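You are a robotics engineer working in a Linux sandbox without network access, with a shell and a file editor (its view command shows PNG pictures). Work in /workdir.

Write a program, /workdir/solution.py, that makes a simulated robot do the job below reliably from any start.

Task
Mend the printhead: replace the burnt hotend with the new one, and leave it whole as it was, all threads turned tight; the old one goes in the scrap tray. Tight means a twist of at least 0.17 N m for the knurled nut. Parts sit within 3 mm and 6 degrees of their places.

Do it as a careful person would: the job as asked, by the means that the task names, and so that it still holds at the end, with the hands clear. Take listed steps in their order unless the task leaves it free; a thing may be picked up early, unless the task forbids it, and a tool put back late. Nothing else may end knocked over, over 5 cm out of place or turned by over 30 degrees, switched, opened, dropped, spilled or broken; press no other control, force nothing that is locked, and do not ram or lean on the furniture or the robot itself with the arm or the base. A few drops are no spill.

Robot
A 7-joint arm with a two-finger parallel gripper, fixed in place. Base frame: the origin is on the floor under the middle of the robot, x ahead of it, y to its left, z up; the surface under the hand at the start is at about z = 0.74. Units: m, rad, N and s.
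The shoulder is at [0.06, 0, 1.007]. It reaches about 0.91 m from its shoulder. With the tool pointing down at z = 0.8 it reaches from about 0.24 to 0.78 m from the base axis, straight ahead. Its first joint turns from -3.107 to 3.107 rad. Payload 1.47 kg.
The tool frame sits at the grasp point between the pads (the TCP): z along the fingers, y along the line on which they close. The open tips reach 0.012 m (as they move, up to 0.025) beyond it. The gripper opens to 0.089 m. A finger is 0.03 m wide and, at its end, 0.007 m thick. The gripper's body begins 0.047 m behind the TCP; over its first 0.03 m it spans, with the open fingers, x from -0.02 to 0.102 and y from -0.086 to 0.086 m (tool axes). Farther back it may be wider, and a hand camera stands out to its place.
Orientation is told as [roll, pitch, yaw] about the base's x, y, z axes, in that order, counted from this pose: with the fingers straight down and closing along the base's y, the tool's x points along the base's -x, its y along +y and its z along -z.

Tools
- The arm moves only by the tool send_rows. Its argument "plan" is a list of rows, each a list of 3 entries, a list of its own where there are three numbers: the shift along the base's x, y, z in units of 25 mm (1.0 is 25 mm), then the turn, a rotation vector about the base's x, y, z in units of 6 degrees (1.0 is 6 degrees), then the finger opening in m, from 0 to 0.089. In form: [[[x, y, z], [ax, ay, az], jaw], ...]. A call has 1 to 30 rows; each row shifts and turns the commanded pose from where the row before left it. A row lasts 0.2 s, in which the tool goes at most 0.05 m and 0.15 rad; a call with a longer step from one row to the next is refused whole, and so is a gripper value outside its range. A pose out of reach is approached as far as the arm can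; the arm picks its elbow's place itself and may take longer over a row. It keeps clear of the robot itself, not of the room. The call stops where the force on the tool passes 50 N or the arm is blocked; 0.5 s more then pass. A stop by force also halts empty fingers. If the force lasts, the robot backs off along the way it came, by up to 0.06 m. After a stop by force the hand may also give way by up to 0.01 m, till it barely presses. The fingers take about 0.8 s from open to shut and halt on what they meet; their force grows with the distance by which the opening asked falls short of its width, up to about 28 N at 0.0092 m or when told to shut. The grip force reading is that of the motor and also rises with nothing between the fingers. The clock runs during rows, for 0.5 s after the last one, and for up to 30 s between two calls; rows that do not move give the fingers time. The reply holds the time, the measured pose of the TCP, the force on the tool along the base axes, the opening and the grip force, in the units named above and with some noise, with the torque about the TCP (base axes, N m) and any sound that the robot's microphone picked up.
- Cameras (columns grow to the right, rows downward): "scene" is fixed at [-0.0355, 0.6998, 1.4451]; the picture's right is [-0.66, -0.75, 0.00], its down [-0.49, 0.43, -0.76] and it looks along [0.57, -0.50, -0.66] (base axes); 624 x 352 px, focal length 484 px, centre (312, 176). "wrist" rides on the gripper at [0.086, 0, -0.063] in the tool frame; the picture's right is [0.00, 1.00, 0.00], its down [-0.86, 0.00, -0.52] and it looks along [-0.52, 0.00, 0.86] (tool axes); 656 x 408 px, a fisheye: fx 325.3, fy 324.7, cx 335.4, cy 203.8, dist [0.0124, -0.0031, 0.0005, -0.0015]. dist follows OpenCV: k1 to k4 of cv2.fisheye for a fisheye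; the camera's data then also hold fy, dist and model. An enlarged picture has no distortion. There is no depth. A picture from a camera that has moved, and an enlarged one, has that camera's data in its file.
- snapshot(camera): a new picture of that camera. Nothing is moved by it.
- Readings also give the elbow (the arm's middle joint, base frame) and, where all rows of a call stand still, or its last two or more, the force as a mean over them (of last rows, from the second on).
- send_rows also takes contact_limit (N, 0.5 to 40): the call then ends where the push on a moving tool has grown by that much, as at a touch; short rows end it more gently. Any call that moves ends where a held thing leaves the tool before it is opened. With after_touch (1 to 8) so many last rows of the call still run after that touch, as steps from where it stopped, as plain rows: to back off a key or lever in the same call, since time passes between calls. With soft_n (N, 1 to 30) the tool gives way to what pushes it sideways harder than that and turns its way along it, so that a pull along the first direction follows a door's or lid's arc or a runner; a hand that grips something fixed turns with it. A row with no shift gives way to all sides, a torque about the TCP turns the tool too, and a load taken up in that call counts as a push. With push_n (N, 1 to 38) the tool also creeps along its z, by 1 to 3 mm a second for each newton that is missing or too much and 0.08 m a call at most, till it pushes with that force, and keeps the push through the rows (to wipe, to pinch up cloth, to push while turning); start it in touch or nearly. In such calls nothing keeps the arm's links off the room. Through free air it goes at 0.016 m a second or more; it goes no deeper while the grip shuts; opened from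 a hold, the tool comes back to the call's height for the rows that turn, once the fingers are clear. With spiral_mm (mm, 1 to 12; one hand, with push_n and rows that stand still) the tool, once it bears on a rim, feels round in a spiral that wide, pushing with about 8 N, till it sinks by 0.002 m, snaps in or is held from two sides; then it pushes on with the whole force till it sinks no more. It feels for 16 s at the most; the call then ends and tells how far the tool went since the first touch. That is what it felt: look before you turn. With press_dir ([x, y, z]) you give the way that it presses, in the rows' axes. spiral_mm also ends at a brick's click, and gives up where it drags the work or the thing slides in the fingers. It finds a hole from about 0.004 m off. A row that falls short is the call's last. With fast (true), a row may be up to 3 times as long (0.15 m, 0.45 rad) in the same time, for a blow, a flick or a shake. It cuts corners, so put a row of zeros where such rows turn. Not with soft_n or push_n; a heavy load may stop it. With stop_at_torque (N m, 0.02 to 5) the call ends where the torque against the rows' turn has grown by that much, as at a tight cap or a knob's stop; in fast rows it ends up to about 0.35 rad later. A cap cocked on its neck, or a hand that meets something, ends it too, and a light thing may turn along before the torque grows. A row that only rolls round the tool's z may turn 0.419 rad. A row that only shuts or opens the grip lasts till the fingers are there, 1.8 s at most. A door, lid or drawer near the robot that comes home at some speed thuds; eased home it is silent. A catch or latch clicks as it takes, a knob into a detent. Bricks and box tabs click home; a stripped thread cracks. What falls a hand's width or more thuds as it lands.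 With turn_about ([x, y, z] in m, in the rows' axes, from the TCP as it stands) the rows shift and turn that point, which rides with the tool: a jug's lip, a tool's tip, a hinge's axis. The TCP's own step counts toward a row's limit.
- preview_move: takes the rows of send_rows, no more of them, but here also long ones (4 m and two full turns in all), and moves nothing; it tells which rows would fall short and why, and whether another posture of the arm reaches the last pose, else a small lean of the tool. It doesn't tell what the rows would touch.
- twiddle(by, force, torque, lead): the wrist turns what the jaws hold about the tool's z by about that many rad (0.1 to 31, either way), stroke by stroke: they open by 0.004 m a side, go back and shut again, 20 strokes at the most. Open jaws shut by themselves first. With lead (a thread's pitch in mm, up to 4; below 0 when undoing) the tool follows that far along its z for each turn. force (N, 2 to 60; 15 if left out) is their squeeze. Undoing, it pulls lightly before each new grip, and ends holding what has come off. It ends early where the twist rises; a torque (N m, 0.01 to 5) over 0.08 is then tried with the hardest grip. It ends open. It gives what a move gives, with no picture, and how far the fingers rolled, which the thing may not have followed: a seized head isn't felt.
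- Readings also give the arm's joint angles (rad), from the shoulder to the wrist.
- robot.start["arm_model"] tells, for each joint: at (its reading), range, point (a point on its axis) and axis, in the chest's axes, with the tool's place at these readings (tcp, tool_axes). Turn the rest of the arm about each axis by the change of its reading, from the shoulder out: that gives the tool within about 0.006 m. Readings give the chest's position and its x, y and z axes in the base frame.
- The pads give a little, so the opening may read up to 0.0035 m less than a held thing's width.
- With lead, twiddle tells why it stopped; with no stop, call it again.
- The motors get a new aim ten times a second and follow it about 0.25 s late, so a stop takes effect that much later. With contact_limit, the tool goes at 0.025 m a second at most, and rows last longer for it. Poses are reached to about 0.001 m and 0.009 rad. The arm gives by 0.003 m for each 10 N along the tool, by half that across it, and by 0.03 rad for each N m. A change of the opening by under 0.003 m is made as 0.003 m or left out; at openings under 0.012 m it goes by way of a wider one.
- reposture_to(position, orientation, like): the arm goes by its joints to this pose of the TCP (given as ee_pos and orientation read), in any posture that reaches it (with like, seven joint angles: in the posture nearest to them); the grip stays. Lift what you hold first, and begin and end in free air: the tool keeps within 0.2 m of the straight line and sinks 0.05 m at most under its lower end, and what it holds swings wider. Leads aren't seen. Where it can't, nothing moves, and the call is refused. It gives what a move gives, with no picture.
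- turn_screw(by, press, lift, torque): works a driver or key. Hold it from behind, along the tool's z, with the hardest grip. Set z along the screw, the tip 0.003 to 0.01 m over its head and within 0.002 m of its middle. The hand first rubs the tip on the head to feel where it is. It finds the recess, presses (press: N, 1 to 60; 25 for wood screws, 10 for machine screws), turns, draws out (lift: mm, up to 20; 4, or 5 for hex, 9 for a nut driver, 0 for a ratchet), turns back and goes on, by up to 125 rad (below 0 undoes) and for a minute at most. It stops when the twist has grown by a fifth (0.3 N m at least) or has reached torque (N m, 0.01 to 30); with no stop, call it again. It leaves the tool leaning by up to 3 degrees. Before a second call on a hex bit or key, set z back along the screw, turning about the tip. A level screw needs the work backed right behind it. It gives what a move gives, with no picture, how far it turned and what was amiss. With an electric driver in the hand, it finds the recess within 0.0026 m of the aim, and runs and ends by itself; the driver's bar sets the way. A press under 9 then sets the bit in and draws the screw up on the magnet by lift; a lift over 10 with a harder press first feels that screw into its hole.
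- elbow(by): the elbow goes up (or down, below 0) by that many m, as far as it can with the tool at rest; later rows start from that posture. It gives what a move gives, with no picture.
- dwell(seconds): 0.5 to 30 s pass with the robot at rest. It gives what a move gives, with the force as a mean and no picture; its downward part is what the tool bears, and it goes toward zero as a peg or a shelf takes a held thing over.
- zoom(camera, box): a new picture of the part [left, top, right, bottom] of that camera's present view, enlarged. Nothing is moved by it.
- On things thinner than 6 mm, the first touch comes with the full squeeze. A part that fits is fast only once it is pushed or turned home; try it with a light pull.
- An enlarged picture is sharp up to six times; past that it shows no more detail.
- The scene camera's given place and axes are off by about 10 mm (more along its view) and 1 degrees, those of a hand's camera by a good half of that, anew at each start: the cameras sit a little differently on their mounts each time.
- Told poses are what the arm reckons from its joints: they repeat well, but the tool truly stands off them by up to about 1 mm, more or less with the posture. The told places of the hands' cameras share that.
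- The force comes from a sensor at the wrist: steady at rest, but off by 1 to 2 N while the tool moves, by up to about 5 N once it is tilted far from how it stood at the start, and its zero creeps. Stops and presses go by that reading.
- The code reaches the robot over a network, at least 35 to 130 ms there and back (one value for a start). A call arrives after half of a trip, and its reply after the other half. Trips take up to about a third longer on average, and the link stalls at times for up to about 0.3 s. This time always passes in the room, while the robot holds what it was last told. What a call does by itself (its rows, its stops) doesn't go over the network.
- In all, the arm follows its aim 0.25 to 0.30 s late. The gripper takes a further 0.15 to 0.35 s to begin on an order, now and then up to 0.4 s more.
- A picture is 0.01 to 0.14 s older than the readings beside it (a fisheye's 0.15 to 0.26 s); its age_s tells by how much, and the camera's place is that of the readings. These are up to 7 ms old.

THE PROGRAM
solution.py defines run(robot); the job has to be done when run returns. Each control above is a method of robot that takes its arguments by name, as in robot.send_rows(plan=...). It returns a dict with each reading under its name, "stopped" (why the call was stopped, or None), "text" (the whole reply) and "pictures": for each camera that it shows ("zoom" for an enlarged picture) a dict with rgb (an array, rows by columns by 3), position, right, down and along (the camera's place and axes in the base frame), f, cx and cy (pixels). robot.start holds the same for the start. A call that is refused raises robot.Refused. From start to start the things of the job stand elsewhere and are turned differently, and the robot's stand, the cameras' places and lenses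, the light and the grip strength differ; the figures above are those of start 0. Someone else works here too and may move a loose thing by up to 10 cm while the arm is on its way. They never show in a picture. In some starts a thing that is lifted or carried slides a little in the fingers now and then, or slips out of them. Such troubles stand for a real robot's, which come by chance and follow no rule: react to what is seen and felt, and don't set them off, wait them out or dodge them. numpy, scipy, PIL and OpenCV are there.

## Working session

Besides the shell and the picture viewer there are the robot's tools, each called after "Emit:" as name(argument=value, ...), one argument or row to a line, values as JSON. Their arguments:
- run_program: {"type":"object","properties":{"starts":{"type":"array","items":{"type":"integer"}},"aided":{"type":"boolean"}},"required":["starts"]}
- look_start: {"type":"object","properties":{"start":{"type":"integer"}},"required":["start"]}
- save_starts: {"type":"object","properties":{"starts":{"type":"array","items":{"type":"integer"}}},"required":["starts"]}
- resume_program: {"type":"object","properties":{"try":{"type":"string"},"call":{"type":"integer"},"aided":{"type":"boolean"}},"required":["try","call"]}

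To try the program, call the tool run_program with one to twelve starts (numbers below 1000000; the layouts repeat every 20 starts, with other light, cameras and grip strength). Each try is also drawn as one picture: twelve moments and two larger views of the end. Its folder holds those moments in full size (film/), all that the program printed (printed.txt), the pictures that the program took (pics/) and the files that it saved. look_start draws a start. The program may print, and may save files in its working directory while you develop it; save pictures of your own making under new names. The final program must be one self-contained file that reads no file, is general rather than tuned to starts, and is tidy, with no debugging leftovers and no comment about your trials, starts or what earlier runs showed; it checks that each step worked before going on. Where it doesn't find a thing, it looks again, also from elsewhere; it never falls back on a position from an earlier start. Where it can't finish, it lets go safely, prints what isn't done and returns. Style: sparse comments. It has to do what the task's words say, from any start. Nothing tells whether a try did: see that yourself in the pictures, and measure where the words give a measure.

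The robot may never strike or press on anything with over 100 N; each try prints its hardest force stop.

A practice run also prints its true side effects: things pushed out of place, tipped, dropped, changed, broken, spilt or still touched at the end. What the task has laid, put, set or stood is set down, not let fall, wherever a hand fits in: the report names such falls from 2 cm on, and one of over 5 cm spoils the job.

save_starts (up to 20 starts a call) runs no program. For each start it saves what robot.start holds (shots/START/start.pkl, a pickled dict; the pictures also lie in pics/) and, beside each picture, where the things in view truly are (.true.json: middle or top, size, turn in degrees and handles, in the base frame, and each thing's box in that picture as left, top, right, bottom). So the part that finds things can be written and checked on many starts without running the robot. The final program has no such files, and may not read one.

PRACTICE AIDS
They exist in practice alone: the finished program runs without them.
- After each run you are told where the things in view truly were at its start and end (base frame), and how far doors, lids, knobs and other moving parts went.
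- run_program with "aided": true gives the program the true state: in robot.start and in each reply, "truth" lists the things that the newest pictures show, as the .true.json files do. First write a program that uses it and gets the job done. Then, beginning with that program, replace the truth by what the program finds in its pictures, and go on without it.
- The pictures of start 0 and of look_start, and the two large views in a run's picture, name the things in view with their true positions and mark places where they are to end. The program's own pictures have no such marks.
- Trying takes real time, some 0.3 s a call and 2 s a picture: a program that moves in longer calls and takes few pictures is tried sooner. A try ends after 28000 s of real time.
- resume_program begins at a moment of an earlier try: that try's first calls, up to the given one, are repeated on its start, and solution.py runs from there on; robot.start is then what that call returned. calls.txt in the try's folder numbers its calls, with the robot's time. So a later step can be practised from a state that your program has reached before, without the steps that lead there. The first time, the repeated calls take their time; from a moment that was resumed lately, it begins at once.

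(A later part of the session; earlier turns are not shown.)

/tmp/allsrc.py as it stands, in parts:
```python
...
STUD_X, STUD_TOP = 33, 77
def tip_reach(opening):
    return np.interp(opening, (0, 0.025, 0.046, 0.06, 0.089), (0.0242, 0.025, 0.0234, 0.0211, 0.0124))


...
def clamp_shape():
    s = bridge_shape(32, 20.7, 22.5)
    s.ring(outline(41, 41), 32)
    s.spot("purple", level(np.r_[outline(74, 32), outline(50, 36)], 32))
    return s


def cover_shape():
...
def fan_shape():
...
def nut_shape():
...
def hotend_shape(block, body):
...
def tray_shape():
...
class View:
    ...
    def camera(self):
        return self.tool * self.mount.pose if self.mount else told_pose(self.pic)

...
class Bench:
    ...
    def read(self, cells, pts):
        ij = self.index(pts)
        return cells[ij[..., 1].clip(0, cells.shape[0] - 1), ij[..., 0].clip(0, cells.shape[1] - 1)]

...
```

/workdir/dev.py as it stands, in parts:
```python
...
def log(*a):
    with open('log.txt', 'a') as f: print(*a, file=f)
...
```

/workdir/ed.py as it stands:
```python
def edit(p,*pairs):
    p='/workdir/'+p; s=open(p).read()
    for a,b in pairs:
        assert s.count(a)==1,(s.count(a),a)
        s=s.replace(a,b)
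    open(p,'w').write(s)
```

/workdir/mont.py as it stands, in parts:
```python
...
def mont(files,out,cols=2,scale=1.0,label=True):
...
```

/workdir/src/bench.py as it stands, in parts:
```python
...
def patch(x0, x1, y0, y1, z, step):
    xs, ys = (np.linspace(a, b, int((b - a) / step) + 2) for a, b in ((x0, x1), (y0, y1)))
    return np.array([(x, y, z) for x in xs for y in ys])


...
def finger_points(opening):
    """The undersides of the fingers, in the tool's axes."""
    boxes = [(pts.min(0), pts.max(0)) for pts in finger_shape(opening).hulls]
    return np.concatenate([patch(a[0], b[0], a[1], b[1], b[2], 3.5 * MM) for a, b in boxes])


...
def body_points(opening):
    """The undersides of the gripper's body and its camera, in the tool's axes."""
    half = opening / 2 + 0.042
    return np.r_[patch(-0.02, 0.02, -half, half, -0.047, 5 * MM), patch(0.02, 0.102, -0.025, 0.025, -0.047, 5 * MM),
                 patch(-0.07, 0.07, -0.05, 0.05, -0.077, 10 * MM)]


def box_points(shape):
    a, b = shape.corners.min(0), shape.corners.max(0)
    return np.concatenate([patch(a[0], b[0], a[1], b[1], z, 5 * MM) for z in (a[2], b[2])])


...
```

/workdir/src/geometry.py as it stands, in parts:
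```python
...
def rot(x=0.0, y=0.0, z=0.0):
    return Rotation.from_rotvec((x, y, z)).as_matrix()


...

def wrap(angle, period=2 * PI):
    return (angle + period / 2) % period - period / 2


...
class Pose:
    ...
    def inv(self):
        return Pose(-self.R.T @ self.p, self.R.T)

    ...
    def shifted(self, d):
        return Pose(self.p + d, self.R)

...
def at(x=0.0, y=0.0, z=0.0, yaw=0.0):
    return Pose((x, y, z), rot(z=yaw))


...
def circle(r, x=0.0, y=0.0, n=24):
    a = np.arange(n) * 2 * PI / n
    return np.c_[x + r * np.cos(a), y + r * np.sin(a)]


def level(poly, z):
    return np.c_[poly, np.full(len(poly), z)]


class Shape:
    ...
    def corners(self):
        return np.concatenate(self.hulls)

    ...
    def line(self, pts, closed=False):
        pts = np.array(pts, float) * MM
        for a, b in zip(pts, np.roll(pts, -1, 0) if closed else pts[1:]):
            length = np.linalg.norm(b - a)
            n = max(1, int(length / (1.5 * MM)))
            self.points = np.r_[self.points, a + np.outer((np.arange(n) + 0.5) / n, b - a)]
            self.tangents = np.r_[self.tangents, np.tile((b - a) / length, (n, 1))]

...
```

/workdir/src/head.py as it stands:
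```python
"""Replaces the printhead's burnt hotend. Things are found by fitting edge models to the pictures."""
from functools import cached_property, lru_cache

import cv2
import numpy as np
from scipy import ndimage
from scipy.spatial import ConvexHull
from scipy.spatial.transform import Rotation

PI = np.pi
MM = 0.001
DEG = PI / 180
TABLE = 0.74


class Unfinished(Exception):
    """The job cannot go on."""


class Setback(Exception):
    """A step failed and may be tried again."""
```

```bash
cd /workdir && cat dev.py full.py drop.py e6.py dv.py build.py ed.py summ.py; cat fitview.py; ls runs/023* runs/024* -d; ls runs/024_*/ | head -30
```

```text
# ---- dev hooks
import pickle, time, traceback, os
np.set_printoptions(precision=4, suppress=True, linewidth=200)
LOG = []
def log(*a):
    with open('log.txt', 'a') as f: print(*a, file=f)
class Spy:
    def __init__(s, robot, n=0): s.r = robot; s.start = robot.start; s.Refused = robot.Refused; s.n = n; s.truth = {}
    def __getattr__(s, name):
        f = getattr(s.r, name)
        def g(**kw):
            try: r = f(**kw)
            except s.r.Refused as e:
                log('REFUSED', name, str(e)[:200]); raise
            s.n += 1
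            for t in r.get('truth') or []:
                if 'centre' in t: s.truth[t['name']] = t
            s.last_truth = r.get('truth') or getattr(s, 'last_truth', None)
            if 'ee_pos' in r:
                ex = [l[:110] for l in r['text'].split('\n') if l.split(':')[0] not in ('time','ee_pos','orientation','ft_force','ft_torque','gripper_width','grasp_force','joint angles','elbow','chest position','chest axes',"joints allow a turn about the tool's z of",'mean force')]
                a = {k: v for k, v in kw.items() if k != 'plan'}
                if 'plan' in kw: a['n'] = len(kw['plan']); a['d'] = (np.sum([p[0] for p in kw['plan']], 0) * 25).round(1).tolist()
                ex += [(t['centre'][2], t['yaw']) for t in r.get('truth') or [] if name == 'twiddle' and 'nut' in t['name']]
                log(f"  {s.n} {name if name != 'send_rows' else ''} {a} t{r['time']}", *[str(r[k]).replace(' ', '') for k in ('ee_pos', 'orientation', 'ft_force', 'gripper_width', 'grasp_force')], r['ft_torque'][2], 'j3,7', r['joint angles'][2], r['joint angles'][6], ex or '')
            return r
        return g
def mm(p): return (np.array(p) * 1e3).round(1).tolist()
def show(p): return None if p is None else f"{mm(p.p)} yaw {p.yaw / DEG:.1f} tilt {p.tilt / DEG:.1f}"
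JOB = None
_support = View.support
def support(view, shape, pose, others=()):
    s = _support(view, shape, pose, others)
    name = next((t.name for t in JOB.things if t.shape is shape), 'head')
    log(f"    fit#{JOB.robot.n} {name}{' (held)' if JOB.held and JOB.held.shape is shape else ''} support {s:.2f} colour {view.colour_score(shape, pose)[0] if shape.spots else 0:.2f} {show(pose)}", 'fx', show(JOB.fixture.pose.inv * pose))
    pickle.dump(dict(key=[*view.pic['position'], view.pic['cx'], view.pic['cy'], view.pic['f']], n=JOB.robot.n, name=name, held=bool(JOB.held and JOB.held.shape is shape), pose=(pose.p, pose.R), tcp=view.tool.p, w=JOB.arm.width, s=s, told=(view.mount.told.p, view.mount.told.R), mount=(view.mount.pose.p, view.mount.pose.R), cast=view.mount.cast,
                     others=[(next(t.name for t in JOB.things if t.shape is sh), po.p, po.R) for sh, po in others]), open('fits.pkl', 'ab'))
    return s
View.support = support
def _note(cls):
    def init(self, msg): Exception.__init__(self, msg); log('!!', cls.__name__, msg)
    cls.__init__ = init
_note(Setback); _note(Unfinished)
def pk(p): return None if p is None else (p.p, p.R)
def up(p): return None if p is None else Pose(*p)
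def save(job, tag):
    a = job.arm; b = job.bench
    st = dict(n=job.robot.n, told=pk(a.mount.told), mount=pk(a.mount.pose), cast=a.mount.cast, aim=pk(a.aim), jaw=a.jaw, lens=a.lens.pic, shoulder=a.shoulder, now={k: v for k, v in a.now.items() if k != 'pictures'},
              poses=[pk(t.pose) for t in job.things], seats=[pk(t.seat) for t in job.things], bench=(pk(b.frame), b.bare, b.clutter, b.leaflet.astype(np.float16)),
              held=job.held and job.things.index(job.held), in_hand=pk(job.in_hand), grip=job.held and job.held.grips.index(job.grip))
    pickle.dump(st, open(f'state_{tag}.pkl', 'wb')); log('== saved', tag, 'call', job.robot.n)
def restore(robot, path):
    global JOB
    st = pickle.load(open(path, 'rb')); spy = Spy(robot, st['n'])
    spy.start = dict(st['now'], pictures=dict(wrist=st['lens']), arm_model=dict(point=[0, np.zeros(3)]))
    JOB = job = globals().get("_Job", Job)(spy); a = job.arm
    a.mount.told, a.mount.pose, a.mount.cast, a.aim, a.jaw, a.shoulder = up(st['told']), up(st['mount']), st['cast'], up(st['aim']), st['jaw'], st['shoulder']
    for t, p, q in zip(job.things, st['poses'], st['seats']): t.pose, t.seat = up(p), up(q)
    b = job.bench = Bench.__new__(Bench); b.frame = up(st['bench'][0]); b.bare, b.clutter, b.leaflet = st['bench'][1], st['bench'][2], st['bench'][3].astype(float)
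    v, u = np.mgrid[0:0.64:CELL, 0:0.92:CELL]; b.cells = b.frame(np.stack([u, v, 0 * u], -1))
    if st['held']: job.held = job.things[st['held']]; job.grip = job.held.grips[st['grip']]
    job.in_hand = up(st['in_hand'])
    return job
def fresh(robot):
    global JOB
    JOB = Job(Spy(robot)); return JOB
def mapimg(job, name):
    b = job.bench; h = b.heights(job.bodies()) - TABLE
    im = np.dstack([b.bare * 160, (h * 3000).clip(0, 255), b.clutter * 255]).astype(np.uint8)[::-1]
    cv2.imwrite(name, im)
_run, _Job, _persist = run, Job, persist
def Job(robot):
    global JOB
    JOB = _Job(robot); return JOB
COUNT = [0]
def persist(step, *args):
    log('=====', step.__name__, *[a.name for a in args])
    r = _persist(step, *args)
    COUNT[0] += 1; save(JOB, str(COUNT[0]))
    if COUNT[0] in (1, 6): mapimg(JOB, f'map{COUNT[0]}.png')
    return r
def run(robot):
    try: _run(Spy(robot))
    except Exception:
        log(traceback.format_exc()); print(traceback.format_exc()[-600:])
class Dropper:
    """dev only: lets go of the held thing after so many rows"""
    def __init__(s, robot): s.r = robot; s.start = robot.start; s.Refused = robot.Refused; s.rows = None; s.extra = 0
    def __getattr__(s, name): return getattr(s.r, name)
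    def send_rows(s, plan, **kw):
        if s.rows is None or not JOB.held: return s.r.send_rows(plan=plan, **kw)
        if s.rows >= len(plan) + 2:
            s.rows -= len(plan) + 2; return s.r.send_rows(plan=plan, **kw)
        k, s.rows = s.rows, None
        plan = plan + [[[0, 0, 0], [0, 0, 0], 0.0]] * 6
        w = min(0.089, JOB.arm.width + 0.008)
        plan = [[a, b, w if i >= k else 0.0] for i, (a, b, _) in enumerate(plan[:k + 4])][:30]
        r = s.r.send_rows(plan=plan)
        JOB.arm.jaw = w
        log('DROP', JOB.held.name, 'row', k, mm(JOB.fixture.pose.inv((JOB.arm.pose * JOB.in_hand).p)))
        r['stopped'] = 'the held thing left the tool'; return r
SEED=int(open('/workdir/seed.txt').read().split()[0]); SRC=open('/workdir/seed.txt').read().split()[1]
def run(robot):
    D=Dropper(robot); job=restore(D,f'/workdir/runs/{SRC}/state_11.pkl'); arm=job.arm; rng=np.random.default_rng(SEED)
    names={'nut':'knurled nut','fan cover':'grey fan cover','fan':'black fan','clamp':'purple clamp','new hotend':'new hotend'}
    count=0
    def observe(t,last):
        job.travel(job.lookout(last,0.22),0.089); v=arm.snapshot()
        c=[x for x in job.robot.last_truth if x['name']==names[t.name] and 'centre' in x]
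        if t in job.nuts:
            o=[n for n in job.nuts if n is not t][0]
            c=[x for x in c if np.linalg.norm(np.array(x['centre'])-o.pose(o.shape.middle))>0.008]
        return v,(c[0] if c else None)
    for t in (*job.nuts,job.cover,job.fan,job.clamp,job.new):
        res=[]
        for k in range(7):
            try:
                seated=np.linalg.norm((t.pose.p-job.seat(t).p)[:2])<0.005
                job.approach(t); arm.set_jaw(0)
                job.held,job.in_hand=t,job.grip.pose.inv
                goal=(job.free_place()*job.in_hand.inv).raised(0.03) if seated else (job.seat(t).raised(THREAD*(t in job.nuts))*job.in_hand.inv).raised(t.entry+8*MM)
                if t in job.nuts and k%2==0:
                    job.travel(goal); goal=(job.free_place()*job.in_hand.inv).raised(0.03)
                D.rows=int(rng.integers(3,24)); n=D.rows
                arm.lift(6*MM,2*MM); job.check_hold(); job.travel(goal)
                for _ in range(12): arm.lift(0.0001); job.check_hold()
            except Setback as e:
                if 'slipped' not in str(e): res.append(str(e)); break
            last=t.pose.p; t.pose=None
            v,c=observe(t,last)
            if not c: res.append((n,'unseen')); break
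            ctr=np.array(c['centre']); fx=job.fixture.pose.inv(ctr)
            job.travel(job.lookout(ctr,max(0.11,fx[2]+0.07)),0.089); z=arm.zoom(ctr,0.07)
            cands=[at(*ctr[:2],zz,c['yaw']*DEG+a) for zz in (TABLE+t.lie,job.seat(t).p[2]) for a in (0,)]
            ok=None
            for g in cands:
                if abs(g(t.shape.middle)[2]-ctr[2])<1.6*MM and (c['tilt']<3 or t is job.new):
                    p=job.sight(t,g.shifted(g.p-g(t.shape.middle)*(1,1,0)-(0,0,g.p[2])),5*MM)
                    if p and z.support(t.shape,p,job.bodies())>0.5: ok=p
            res.append(f"[{n} {','.join(map(str,np.round(fx*1e3).astype(int)))} t{c['tilt']}{'' if ok else ' ODD'}]")
            pickle.dump(dict(name=t.name,ok=bool(ok),last=last,truth=c,views=[(x.pic,x.tool.p,0.089) for x in (v,z)],mount=(pk(arm.mount.told),pk(arm.mount.pose),arm.mount.cast),poses=[pk(x.pose) for x in job.things],idx=job.things.index(t),src=SRC),open(f'drop_{count:02d}.pkl','wb')); count+=1
            if not ok:
                t.pose=at(*ctr[:2],max(TABLE,ctr[2]-t.shape.middle[2]),c['yaw']*DEG); break
            t.pose=ok
            if t in job.nuts and fx[2]>0.05: break
        else:
            try: job.take_off(t)
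            except Setback as e: res.append(str(e))
        print(t.name,*res)
_note=None
from fitview import *
def drops(pat='runs/*/drop_*.pkl'):
    for f in sorted(glob.glob(pat)):
        d=pickle.load(open(f,'rb')); m=nominal(); m.told,m.pose,m.cast=Pose(*d['mount'][0]),Pose(*d['mount'][1]),d['mount'][2]
        d['V']=[View(p,m,t,w) for p,t,w in d['views']]; d['file']=f; yield d
if __name__=='__main__':
    ims=[]
    for d in drops(sys.argv[1]):
        if not d['ok'] or d['file'][-6:-4] in sys.argv[2:]:
            im=d['V'][1].rgb[90:-90,90:-90,::-1].copy(); cv2.putText(im,d['file'][5:8]+d['file'][-7:-4]+' '+d['name'],(4,16),0,0.6,(0,255,255),1); ims.append(im)
    mont(ims,'/tmp/m.png',4,0.85)
import sys,os
MODS=['head','geometry','shapes','vision','things','bench','arm','job','main']
src='\n\n'.join(open(f'/workdir/src/{n}.py').read().rstrip()+'\n' for n in MODS if os.path.exists(f'/workdir/src/{n}.py'))
for f in sys.argv[1:]: src+='\n\n'+open(f).read()
open('/workdir/solution.py','w').write(src)
compile(src,'solution.py','exec')
def edit(p,*pairs):
    p='/workdir/'+p; s=open(p).read()
    for a,b in pairs:
        assert s.count(a)==1,(s.count(a),a)
        s=s.replace(a,b)
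    open(p,'w').write(s)
import sys,re,glob
for r in sys.argv[1:]:
  for d in sorted(glob.glob(f'/workdir/runs/{r}*')):
    try: L=open(d+'/log.txt').read()
    except FileNotFoundError: continue
    out=[]
    for b in L.split('===== ')[1:]:
        name=b.split('\n')[0]; n=len(re.findall(r'^  \d+ ',b,re.M))
        tag=''.join(w[0] for w in name.replace('_',' ').split())
        ex=''
        if name.startswith(('mount','screw')):
            ex=f"/{len(re.findall(r'.contact_limit.: 4,',b))}"+('s'*b.count('spiral_mm'))
        out.append(f"{tag}:{n}{ex}{'!'*b.count('!!')}")
    print(d.split('/')[-1],*out,re.findall(r' t(\d+)\.',L)[-1])
from vt import *
def things_by_name():
    n,c,f,cl,b,nw,tr=make_things()
    d={t.name:t for t in [n[0],c,f,cl,b,nw,tr]}; d['fixture']=Thing('fixture',fixture_shape(),1); d['head']=Thing('head',printhead_shape([*n,c,cl]),1); return d
TH=things_by_name()
def fits(run):
    out=[]
    with open(f'/workdir/runs/{run}/fits.pkl','rb') as f:
        while True:
            try: out.append(pickle.load(f))
            except EOFError: break
    zs=sorted(glob.glob(f'/workdir/runs/{run}/pics/*zoom.png'),key=lambda p:int(os.path.basename(p).split('_')[0]))
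    js=[json.load(open(p[:-4]+'.json')) for p in zs]
    keys=np.array([[*j['position'],j['cx']/1e3,j['cy']/1e3,j['f']/1e3] for j in js])
    ns=sorted({f['n'] for f in out})
    for f in out:
        if 'key' in f: f['path']=zs[np.linalg.norm(keys-np.array(f['key'])/[1,1,1,1e3,1e3,1e3],axis=1).argmin()]
        else: f['path']=zs[ns.index(f['n'])]
    return out
def loadpic(p):
    j=json.load(open(p[:-4]+'.json')); j['rgb']=cv2.imread(p)[...,::-1]; return j
def view_of(f):
    m=nominal(); m.told=Pose(*f['told']); m.pose=Pose(*f['mount']); m.cast=f['cast']
    v=View(loadpic(f['path']),m,f['tcp'],f['w']); v.others=[(TH[n].shape,Pose(p,R)) for n,p,R in f['others']]; return v
def fitpic(f,pose=None,scale=1.5,crop=None):
    v=view_of(f); im=draw(v,[(TH[f['name']].shape,pose or Pose(*f['pose']))],scale,v.others)
    cv2.putText(im,f"{f['n']} {f['name']} {f['s']:.2f}",(4,16),0,0.55,(0,255,255),1); return im
if __name__=='__main__':
    F=[f for f in fits(sys.argv[1]) if str(f['n']) in sys.argv[3:]]
    mont([fitpic(f,scale=float(sys.argv[2])) for f in F],'/tmp/fit.png',2)
runs/023_start12
runs/024_start12
calls.txt
drop_00.pkl
drop_01.pkl
drop_02.pkl
drop_03.pkl
drop_04.pkl
drop_05.pkl
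drop_06.pkl
drop_07.pkl
drop_08.pkl
drop_09.pkl
drop_10.pkl
drop_11.pkl
drop_12.pkl
drop_13.pkl
drop_14.pkl
drop_15.pkl
drop_16.pkl
film
film.png
fits.pkl
log.txt
pics
printed.txt
solution.py
```

```bash
cd /workdir && cat vt.py mont.py | head -50; cat e5.py | head -30; ls -d runs/022*; cat runs/022*/printed.txt | head -30; grep -h -A3 "===== mount new" runs/020*/log.txt | head -0; python3 - <<'E'
import re,glob
for d in sorted(glob.glob('runs/0[12]*/log.txt')):
    L=open(d).read()
    for b in L.split('===== ')[1:]:
        if b.startswith(('mount new','discard')):
            w=re.findall(r'\] (0\.01[3-9]\d*) (\d+\.\d)',b)
            print(d[5:-8],b[:9],w[:1],end='; ')
E
```

```text
import pickle,sys,os,json,glob,time
MODS=['head','geometry','shapes','vision','things','bench','arm','job']
src=''.join(open(f'/workdir/src/{n}.py').read()+'\n\n' for n in MODS if os.path.exists(f'/workdir/src/{n}.py'))
open('/tmp/allsrc.py','w').write(src)
exec(compile(src,'/tmp/allsrc.py','exec'))
from mont import mont
np.set_printoptions(precision=4,suppress=True,linewidth=200)
ax=np.array([-0.5171,0,0.8559]); ax/=np.linalg.norm(ax)
M0=np.array([[0,1,0],np.cross(ax,[0,1,0]),ax]).T
def nominal(): return Mount(dict(position=[0.086,0,-0.063],right=M0[:,0],down=M0[:,1],along=M0[:,2]),Pose())
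def load(path,mount=None):
    mount=mount or nominal(); d=pickle.load(open(path,'rb')); out={}
    for k,s in d.items():
        out[k]=View(s['pic'],mount,s['ee'],s['w']) if abs(s['pic']['position'][2]-s['ee'][2])<0.12 else View(s['pic']); out[k].truth=s.get('truth')
    return out,mount
def draw(view,items,scale=1,others=()):
    im=cv2.resize(view.rgb[...,::-1],None,fx=scale,fy=scale,interpolation=cv2.INTER_CUBIC).copy()
    for i,(sh,po) in enumerate(items):
        m=view.match(sh,po,[x for j,x in enumerate(items) if j!=i]+list(others),4.0)
        if m:
            near=max(1.3,.35*MM*view.scale(po.p))
            for p,o,c in zip(view.project(po(m[0])),m[2],m[3]):
                cv2.circle(im,tuple(np.round(((p+0.5)*scale-0.5)*8).astype(int)),7,(0,255,0) if abs(o)<near and c>0.25 else (0,0,255),-1,cv2.LINE_AA,3)
    return im
def rect(view,pose,z,half=(70,60),ppm=6,plane='xy'):
    a=(np.arange(-half[0]*ppm,half[0]*ppm)+.5)/ppm; b=-(np.arange(-half[1]*ppm,half[1]*ppm)+.5)/ppm
    A,B=np.meshgrid(a,b); Z=np.full_like(A,z)
    P=np.stack({'xy':[A,B,Z],'xz':[A,Z,B],'yz':[Z,A,B]}[plane],-1)*MM
    im=cv2.remap(view.rgb[...,::-1].copy(),view.project(pose(P)).astype(np.float32),None,cv2.INTER_CUBIC)
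    o=im.copy()
    for x in range(-half[0]//10*10,half[0]+1,10):
        X=(x+half[0])*ppm; cv2.line(o,(X,0),(X,9999),(0,255,255),1)
    for y in range(-half[1]//10*10,half[1]+1,10):
        Y=(half[1]-y)*ppm; cv2.line(o,(0,Y),(9999,Y),(0,255,255),1)
    return cv2.addWeighted(im,0.7,o,0.3,0)
def truth(s):
    d={}
    for f in glob.glob(f'/workdir/shots/{s}/pics/*.true.json'):
        for t in json.load(open(f))['things']:
            if 'centre' in t: d[t['name']]=t
    for f in glob.glob(f'/workdir/runs/007_start{s}/shots.pkl'):
        for k,x in pickle.load(open(f,'rb')).items():
            if k in('s1','s2'):
                for t in x['truth']:
                    if 'centre' in t: d.setdefault(t['name'],t)
    c=d.get('grey fan cover') or d['purple clamp']; d['F']=at(*c['centre'][:2],.74,c['yaw']*DEG); return d
import sys,cv2,numpy as np
def mont(files,out,cols=2,scale=1.0,label=True):
    ims=[cv2.imread(f) if isinstance(f,str) else f for f in files]
    ims=[cv2.resize(i,None,fx=scale,fy=scale,interpolation=cv2.INTER_AREA if scale<1 else cv2.INTER_CUBIC) for i in ims]
def run(robot):
    job=restore(robot,'/workdir/runs/020_start2/state_9.pkl'); arm=job.arm
    pic=robot.snapshot(camera='scene')['pictures']['scene']; v=View(pic)
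    r=np.array(pic['right']); yaw=azimuth(r)
    for k,(y,lean) in enumerate(((yaw,0),(yaw+PI/2,0),(yaw+PI,55))):
        tool=hand(0.42,0.3,0.92,y,lean*DEG)
        print(arm.reaches(tool), wrist_angle(tool))
        job.travel(tool,0.057)
        c=v.project(tool((0,0,-0.08)))
        z=robot.zoom(camera='scene',box=[int(c[0]-85),int(max(0,c[1]-85)),int(c[0]+85),int(max(0,c[1]-85))+170])['pictures']['zoom']
        zv=View(z); im=zv.rgb[...,::-1].copy()
        cv2.imwrite(f'raw{k}.png',im)
        pickle.dump((z,pk(arm.pose)),open(f'z{k}.pkl','wb'))
        print(arm.now['joint angles'], arm.now['elbow'])
runs/022_start2
True -0.008951167575958152
[0.744, 0.047, -0.049, 2.126, 0.0, 0.969, 0.066] [0.111, 0.043, 1.2971]
True -1.5797474943708547
[0.653, 0.047, 0.042, 2.128, -0.002, 0.963, -1.501] [0.1108, 0.042, 1.2969]
False 3.132641486013835
[0.599, 1.0, 0.164, 0.792, -0.037, 2.307, -3.021] [0.2819, 0.1618, 1.122]
019_start1 discard b []; 019_start1 mount new []; 019_start11 discard b []; 019_start4 discard b []; 019_start4 mount new []; 019_start9 discard b []; 019_start9 mount new []; 020_start11 discard b [('0.018', '28.1')]; 020_start11 mount new [('0.018', '28.2')]; 020_start12 discard b [('0.0179', '28.2')]; 020_start12 mount new [('0.0179', '28.5')]; 020_start17 discard b [('0.0179', '28.0')]; 020_start17 mount new [('0.0179', '27.7')]; 020_start2 discard b [('0.018', '28.1')]; 020_start2 mount new [('0.018', '28.1')]; 020_start5 discard b [('0.0179', '27.8')]; 020_start5 mount new [('0.0182', '27.3')]; 020_start6 discard b [('0.018', '27.7')]; 020_start6 mount new [('0.018', '27.7')]; 020_start7 discard b [('0.0179', '27.7')]; 020_start8 discard b [('0.018', '28.0')]; 020_start8 mount new []; 
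```

```bash
cd /workdir && cp -r src /workdir/src_v1 && cat > src/things.py <<'E'
# Things

DOWN = np.diag([-1.0, 1.0, -1.0])


def hand(x, y, z, yaw=0.0, lean=0.0):
    """A pose of the tool; a lean lifts its camera."""
    return Pose((x, y, z), rot(z=yaw) @ DOWN @ rot(y=lean))


class Grip:
    """The tool's pose in a thing's axes. Its use is to "seat" the thing, to "turn" it over or just to "move" it.

    The thing is taken with its axis `up` upward and laid down with `then` upward.
    """

    def __init__(self, use, cost, pose, width, up, then):
        self.use, self.cost, self.pose, self.width, self.up, self.then = use, cost, pose, width, up, then
        self.opening = width + 11 * MM

    def suits(self, pose):
        return pose.R[2] @ self.up > np.cos(40 * DEG)

    def tool(self, pose, above=0.0):
        return pose * self.pose.shifted(above * self.up)


class Thing:
    """Looks the same every 1/turns of a turn; seat is its place on the fixture, entry the way down to it."""

    def __init__(self, name, shape, turns, seat=None, entry=0.0):
        self.name, self.shape, self.seat, self.entry = name, shape, seat, entry
        self.symmetries = [at(yaw=2 * PI * k / turns) for k in range(turns)]
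        self.yaws = np.arange(0, 2 * PI / turns, 15 * DEG)
        self.ups, self.grips = [Z], []
        self.pose = self.last_seen = None

    def twins(self, pose):
        return [pose * symmetry for symmetry in self.symmetries]

    def resting(self, up=Z):
        """Its pose on a floor through the origin, that axis upward."""
        return Pose((0, 0, -(self.shape.corners @ up).min()), righting(up))

    def levelled(self, pose):
        """The nearest pose in which it lies flat on the table."""
        up = max((s.R @ up for up in self.ups for s in self.symmetries), key=lambda up: pose.R[2] @ up)
        R = righting(pose.R @ up) @ pose.R
        x, y, _ = pose(self.shape.middle) - R @ self.shape.middle
        return Pose((x, y, TABLE + self.resting(up).p[2]), R)

    def add_grip(self, use, cost, point, width, up=Z, side=-X, lean=0, turn=0, depth=4):
        """The tips go that deep past the point and the camera stands on that side; in mm and degrees."""
        reach, then = tip_reach(width * MM), np.cos(turn * DEG) * up + np.sin(turn * DEG) * side
        axes = np.c_[side, np.cross(side, up), -up] @ rot(y=lean * DEG)
        pose = Pose(np.array(point) * MM, axes) * at(z=depth * MM - reach)
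        for axis in (up, then):
            clearance = (pose([(-0.0155, 0, reach), (0.0155, 0, reach)]) @ axis).min() + self.resting(axis).p[2]
            pose = pose.shifted(axis * max(0, 2 * MM - clearance))
        if pose.inv(self.shape.corners)[:, 2].min() > -0.04:
            self.grips += [Grip(use, cost + abs(s.yaw), s * pose, width * MM, s.R @ up, s.R @ then)
                           for s in self.symmetries]

    def add_spare_grips(self, point, size, falls=(), lean=30, turn=90):
        """For a thing that has fallen; falls pairs each axis that may then be up with the one to turn up next."""
        def add(use, cost, point, up, side, *posture):
            across = np.abs(np.cross(up, side))
            if across @ size < 70:
                point = point * (1 - across) + self.shape.middle / MM * across
                self.add_grip(use, cost + across @ size / 10, point, across @ size, up, side, *posture)

        for up, then in falls:
            self.ups.append(up)
            add("turn", 0, point, up, then, -lean, turn)
        for up, side, along, depth, tip in product(self.ups, (X, -X, Y, -Y, Z, -Z), (0, -9, 9), (4, 0), (0, 15, 30, -15)):
            if up @ side == 0:
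                add("move", 60 + abs(along) + abs(tip) - 8 * (depth - 4), point + along * side, up, side, tip, 0, depth)


def make_things():
    cradle = at(0, -7.3 * MM, 29 * MM)
    nuts = [Thing("nut", nut_shape(), 12, at(side * STUD_X * MM, 0, 66 * MM), 4.5 * MM) for side in (1, -1)]
    cover = Thing("fan cover", cover_shape(), 2, at(z=50 * MM), 27 * MM)
    fan = Thing("fan", fan_shape(), 4, at(z=46 * MM), 4 * MM)
    clamp = Thing("clamp", clamp_shape(), 2, at(z=18 * MM), 59 * MM)
    burnt = Thing("burnt hotend", hotend_shape("dark", "other"), 1, cradle)
    new = Thing("new hotend", hotend_shape("blue", "other"), 1, cradle, 12 * MM)
    for thing, height, width in ((nuts[0], 8, 25), (nuts[1], 8, 25), (cover, 8.6, 46), (fan, 11.2, 40), (clamp, 27.6, 46)):
        for lean in (0, 15):
            thing.add_grip("seat", lean, (0, 0, height + lean / 10), width, lean=lean)
    for hotend, best in ((burnt, 20), (new, 0)):
        # By the heater block, which squares it between the fingers.
        for lean in (0, 10, 20):
            hotend.add_grip("seat", abs(lean - best) / 10, (0, -24, 0), 18, side=Y, lean=lean)
        for lean in (0, -10):
            hotend.add_grip("move", 30 - lean / 10, (0, -24, 0), 18, side=-Y, lean=lean)
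    flat, tall = [(-Z, X), (X, Z)], [(-Z, X), (X, Z), (Y, X)]
    for nut in nuts:
        nut.add_spare_grips(np.array((0, 0, 8.5)), (25, 25, 14), flat, 20, 75)
    cover.add_spare_grips(np.array((30, 8, 8)), (84, 46, 16), tall)
    fan.add_spare_grips(np.array((8, 0, 7.5)), (40, 40, 15), flat)
    clamp.add_spare_grips(np.array((30, 8, 16)), (84, 46, 32), tall)
    burnt.add_spare_grips(np.array((0, 8, 0)), (22, 61, 22))
    new.add_spare_grips(np.array((0, 8, 0)), (22, 61, 22), [(X, Z)], 20, 75)
    return nuts, cover, fan, clamp, burnt, new, Thing("scrap tray", tray_shape(), 2)
E
python3 - <<'E'
from ed import edit
edit('src/head.py',("from functools import cached_property, lru_cache\n","from functools import cached_property, lru_cache\nfrom itertools import product\n"),("TABLE = 0.74\n","TABLE = 0.74\nX, Y, Z = np.eye(3)\n"))
edit('src/geometry.py',("def wrap(",'''def righting(direction):
    """The shortest turn that points a direction straight up."""
    axis = np.cross(direction, Z)
    size = np.linalg.norm(axis)
    return rot(*(axis / size if size > 1e-6 else Y) * np.arctan2(size, direction[2]))


def wrap('''))
edit('src/bench.py',('''    return np.r_[patch(-0.02, 0.02, -half, half, -0.047, 5 * MM), patch(0.02, 0.102, -0.025, 0.025, -0.047, 5 * MM),
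                 patch(-0.07, 0.07, -0.05, 0.05, -0.077, 10 * MM)]
''','''    return np.r_[patch(-0.02, 0.02, -half, half, -0.047, 5 * MM), patch(0.02, 0.102, -0.025, 0.025, -0.047, 5 * MM),
                 patch(-0.04, 0.07, -0.05, 0.05, -0.077, 10 * MM), patch(-0.06, -0.04, -0.02, 0.02, -0.095, 10 * MM),
                 np.concatenate([level(circle(r), z) for r, z in ((0.06, -0.16), (0.09, -0.2), (0.12, -0.247))])]
'''),('''    a, b = shape.corners.min(0), shape.corners.max(0)
    return np.concatenate([patch(a[0], b[0], a[1], b[1], z, 5 * MM) for z in (a[2], b[2])])
''','''    """Points on the faces of the box round a shape."""
    low, high = shape.corners.min(0), shape.corners.max(0)
    pts = np.array(list(product(*(np.linspace(a, b, int((b - a) / (5 * MM)) + 2) for a, b in zip(low, high)))))
    return pts[((pts == low) | (pts == high)).any(1)]
'''),('"""The undersides of the gripper\'s body and its camera, in the tool\'s axes."""','"""The undersides of the gripper\'s body, its camera and the wrist, in the tool\'s axes."""'))
E
cat > t16.py <<'E'
from vt import *
t0=time.time(); nuts,cover,fan,clamp,burnt,new,tray=make_things(); print(time.time()-t0)
ims=[]
for t in (nuts[0],cover,fan,clamp,new):
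    print(t.name,len(t.grips),np.round(t.grips[0].pose.p*1e3,1))
    for g in t.grips[::len(t.symmetries)]:
        if g.use!='turn': continue
        im=np.full((260,260,3),255,np.uint8); S=2.2
        A=t.resting(g.up); side=(A*g.pose).R[:,0]*(1,1,0); side/=np.linalg.norm(side)
        P=lambda p:np.round(np.c_[110+S*1e3*((p-A(t.shape.middle))@side),240-S*1e3*p[:,2]]).astype(np.int32)
        for h in t.shape.hulls: cv2.fillConvexPoly(im,cv2.convexHull(P(A(h))),(200,150,150))
        r=tip_reach(g.width); cv2.polylines(im,[P((A*g.pose)([(-.015,0,r),(.015,0,r),(.015,0,r-.045),(-.015,0,r-.045)]))],True,(0,0,255))
        cv2.line(im,(0,240),(260,240),(0,0,0)); cv2.putText(im,f'{t.name} {g.up}',(4,14),0,.45,(0,0,0)); ims.append(im)
        o=round(g.opening,3)
        print('  ',g.up,g.then.round(2),g.width,'clear pick/lay: fingers',[round(1e3*(t.resting(u)*g.pose)(finger_points(o))[:,2].min(),1) for u in (g.up,g.then)],'body',[round(1e3*(t.resting(u)*g.pose)(body_points(o))[:,2].min(),1) for u in (g.up,g.then)])
mont(ims,'/tmp/m.png',4,1)
E
python3 t16.py
```

```text
0.35355639457702637
nut 3504 [ 0.  0. 29.]
   [ 0.  0. -1.] [ 0.97  0.   -0.26] 0.025 clear pick/lay: fingers [np.float64(3.4), np.float64(2.5)] body [np.float64(40.7), np.float64(34.4)]
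   [1. 0. 0.] [0.26 0.   0.97] 0.025 clear pick/lay: fingers [np.float64(5.5), np.float64(2.5)] body [np.float64(42.8), np.float64(34.4)]
fan cover 490 [ 0.  0. 28.]
   [ 0.  0. -1.] [ 1.  0. -0.] 0.046 clear pick/lay: fingers [np.float64(3.6), np.float64(57.5)] body [np.float64(19.7), np.float64(77.2)]
   [1. 0. 0.] [0. 0. 1.] 0.046 clear pick/lay: fingers [np.float64(62.4), np.float64(2.9)] body [np.float64(78.5), np.float64(22.7)]
   [0. 1. 0.] [1. 0. 0.] 0.016 clear pick/lay: fingers [np.float64(19.7), np.float64(56.5)] body [np.float64(38.6), np.float64(77.9)]
fan 1168 [ 0.   0.  31.1]
   [ 0.  0. -1.] [ 1.  0. -0.] 0.04 clear pick/lay: fingers [np.float64(3.1), np.float64(13.1)] body [np.float64(20.1), np.float64(33.3)]
   [1. 0. 0.] [0. 0. 1.] 0.04 clear pick/lay: fingers [np.float64(17.7), np.float64(2.6)] body [np.float64(34.7), np.float64(22.9)]
clamp 490 [ 0.  0. 47.]
   [ 0.  0. -1.] [ 1.  0. -0.] 0.046 clear pick/lay: fingers [np.float64(6.4), np.float64(57.5)] body [np.float64(22.5), np.float64(77.2)]
   [1. 0. 0.] [0. 0. 1.] 0.046 clear pick/lay: fingers [np.float64(62.4), np.float64(2.9)] body [np.float64(78.5), np.float64(22.7)]
   [0. 1. 0.] [1. 0. 0.] 0.032 clear pick/lay: fingers [np.float64(20.5), np.float64(57.0)] body [np.float64(38.4), np.float64(77.8)]
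new hotend 198 [  0.  -24.   20.8]
   [1. 0. 0.] [0.26 0.   0.97] 0.061 clear pick/lay: fingers [np.float64(6.7), np.float64(3.9)] body [np.float64(37.7), np.float64(32.0)]
```

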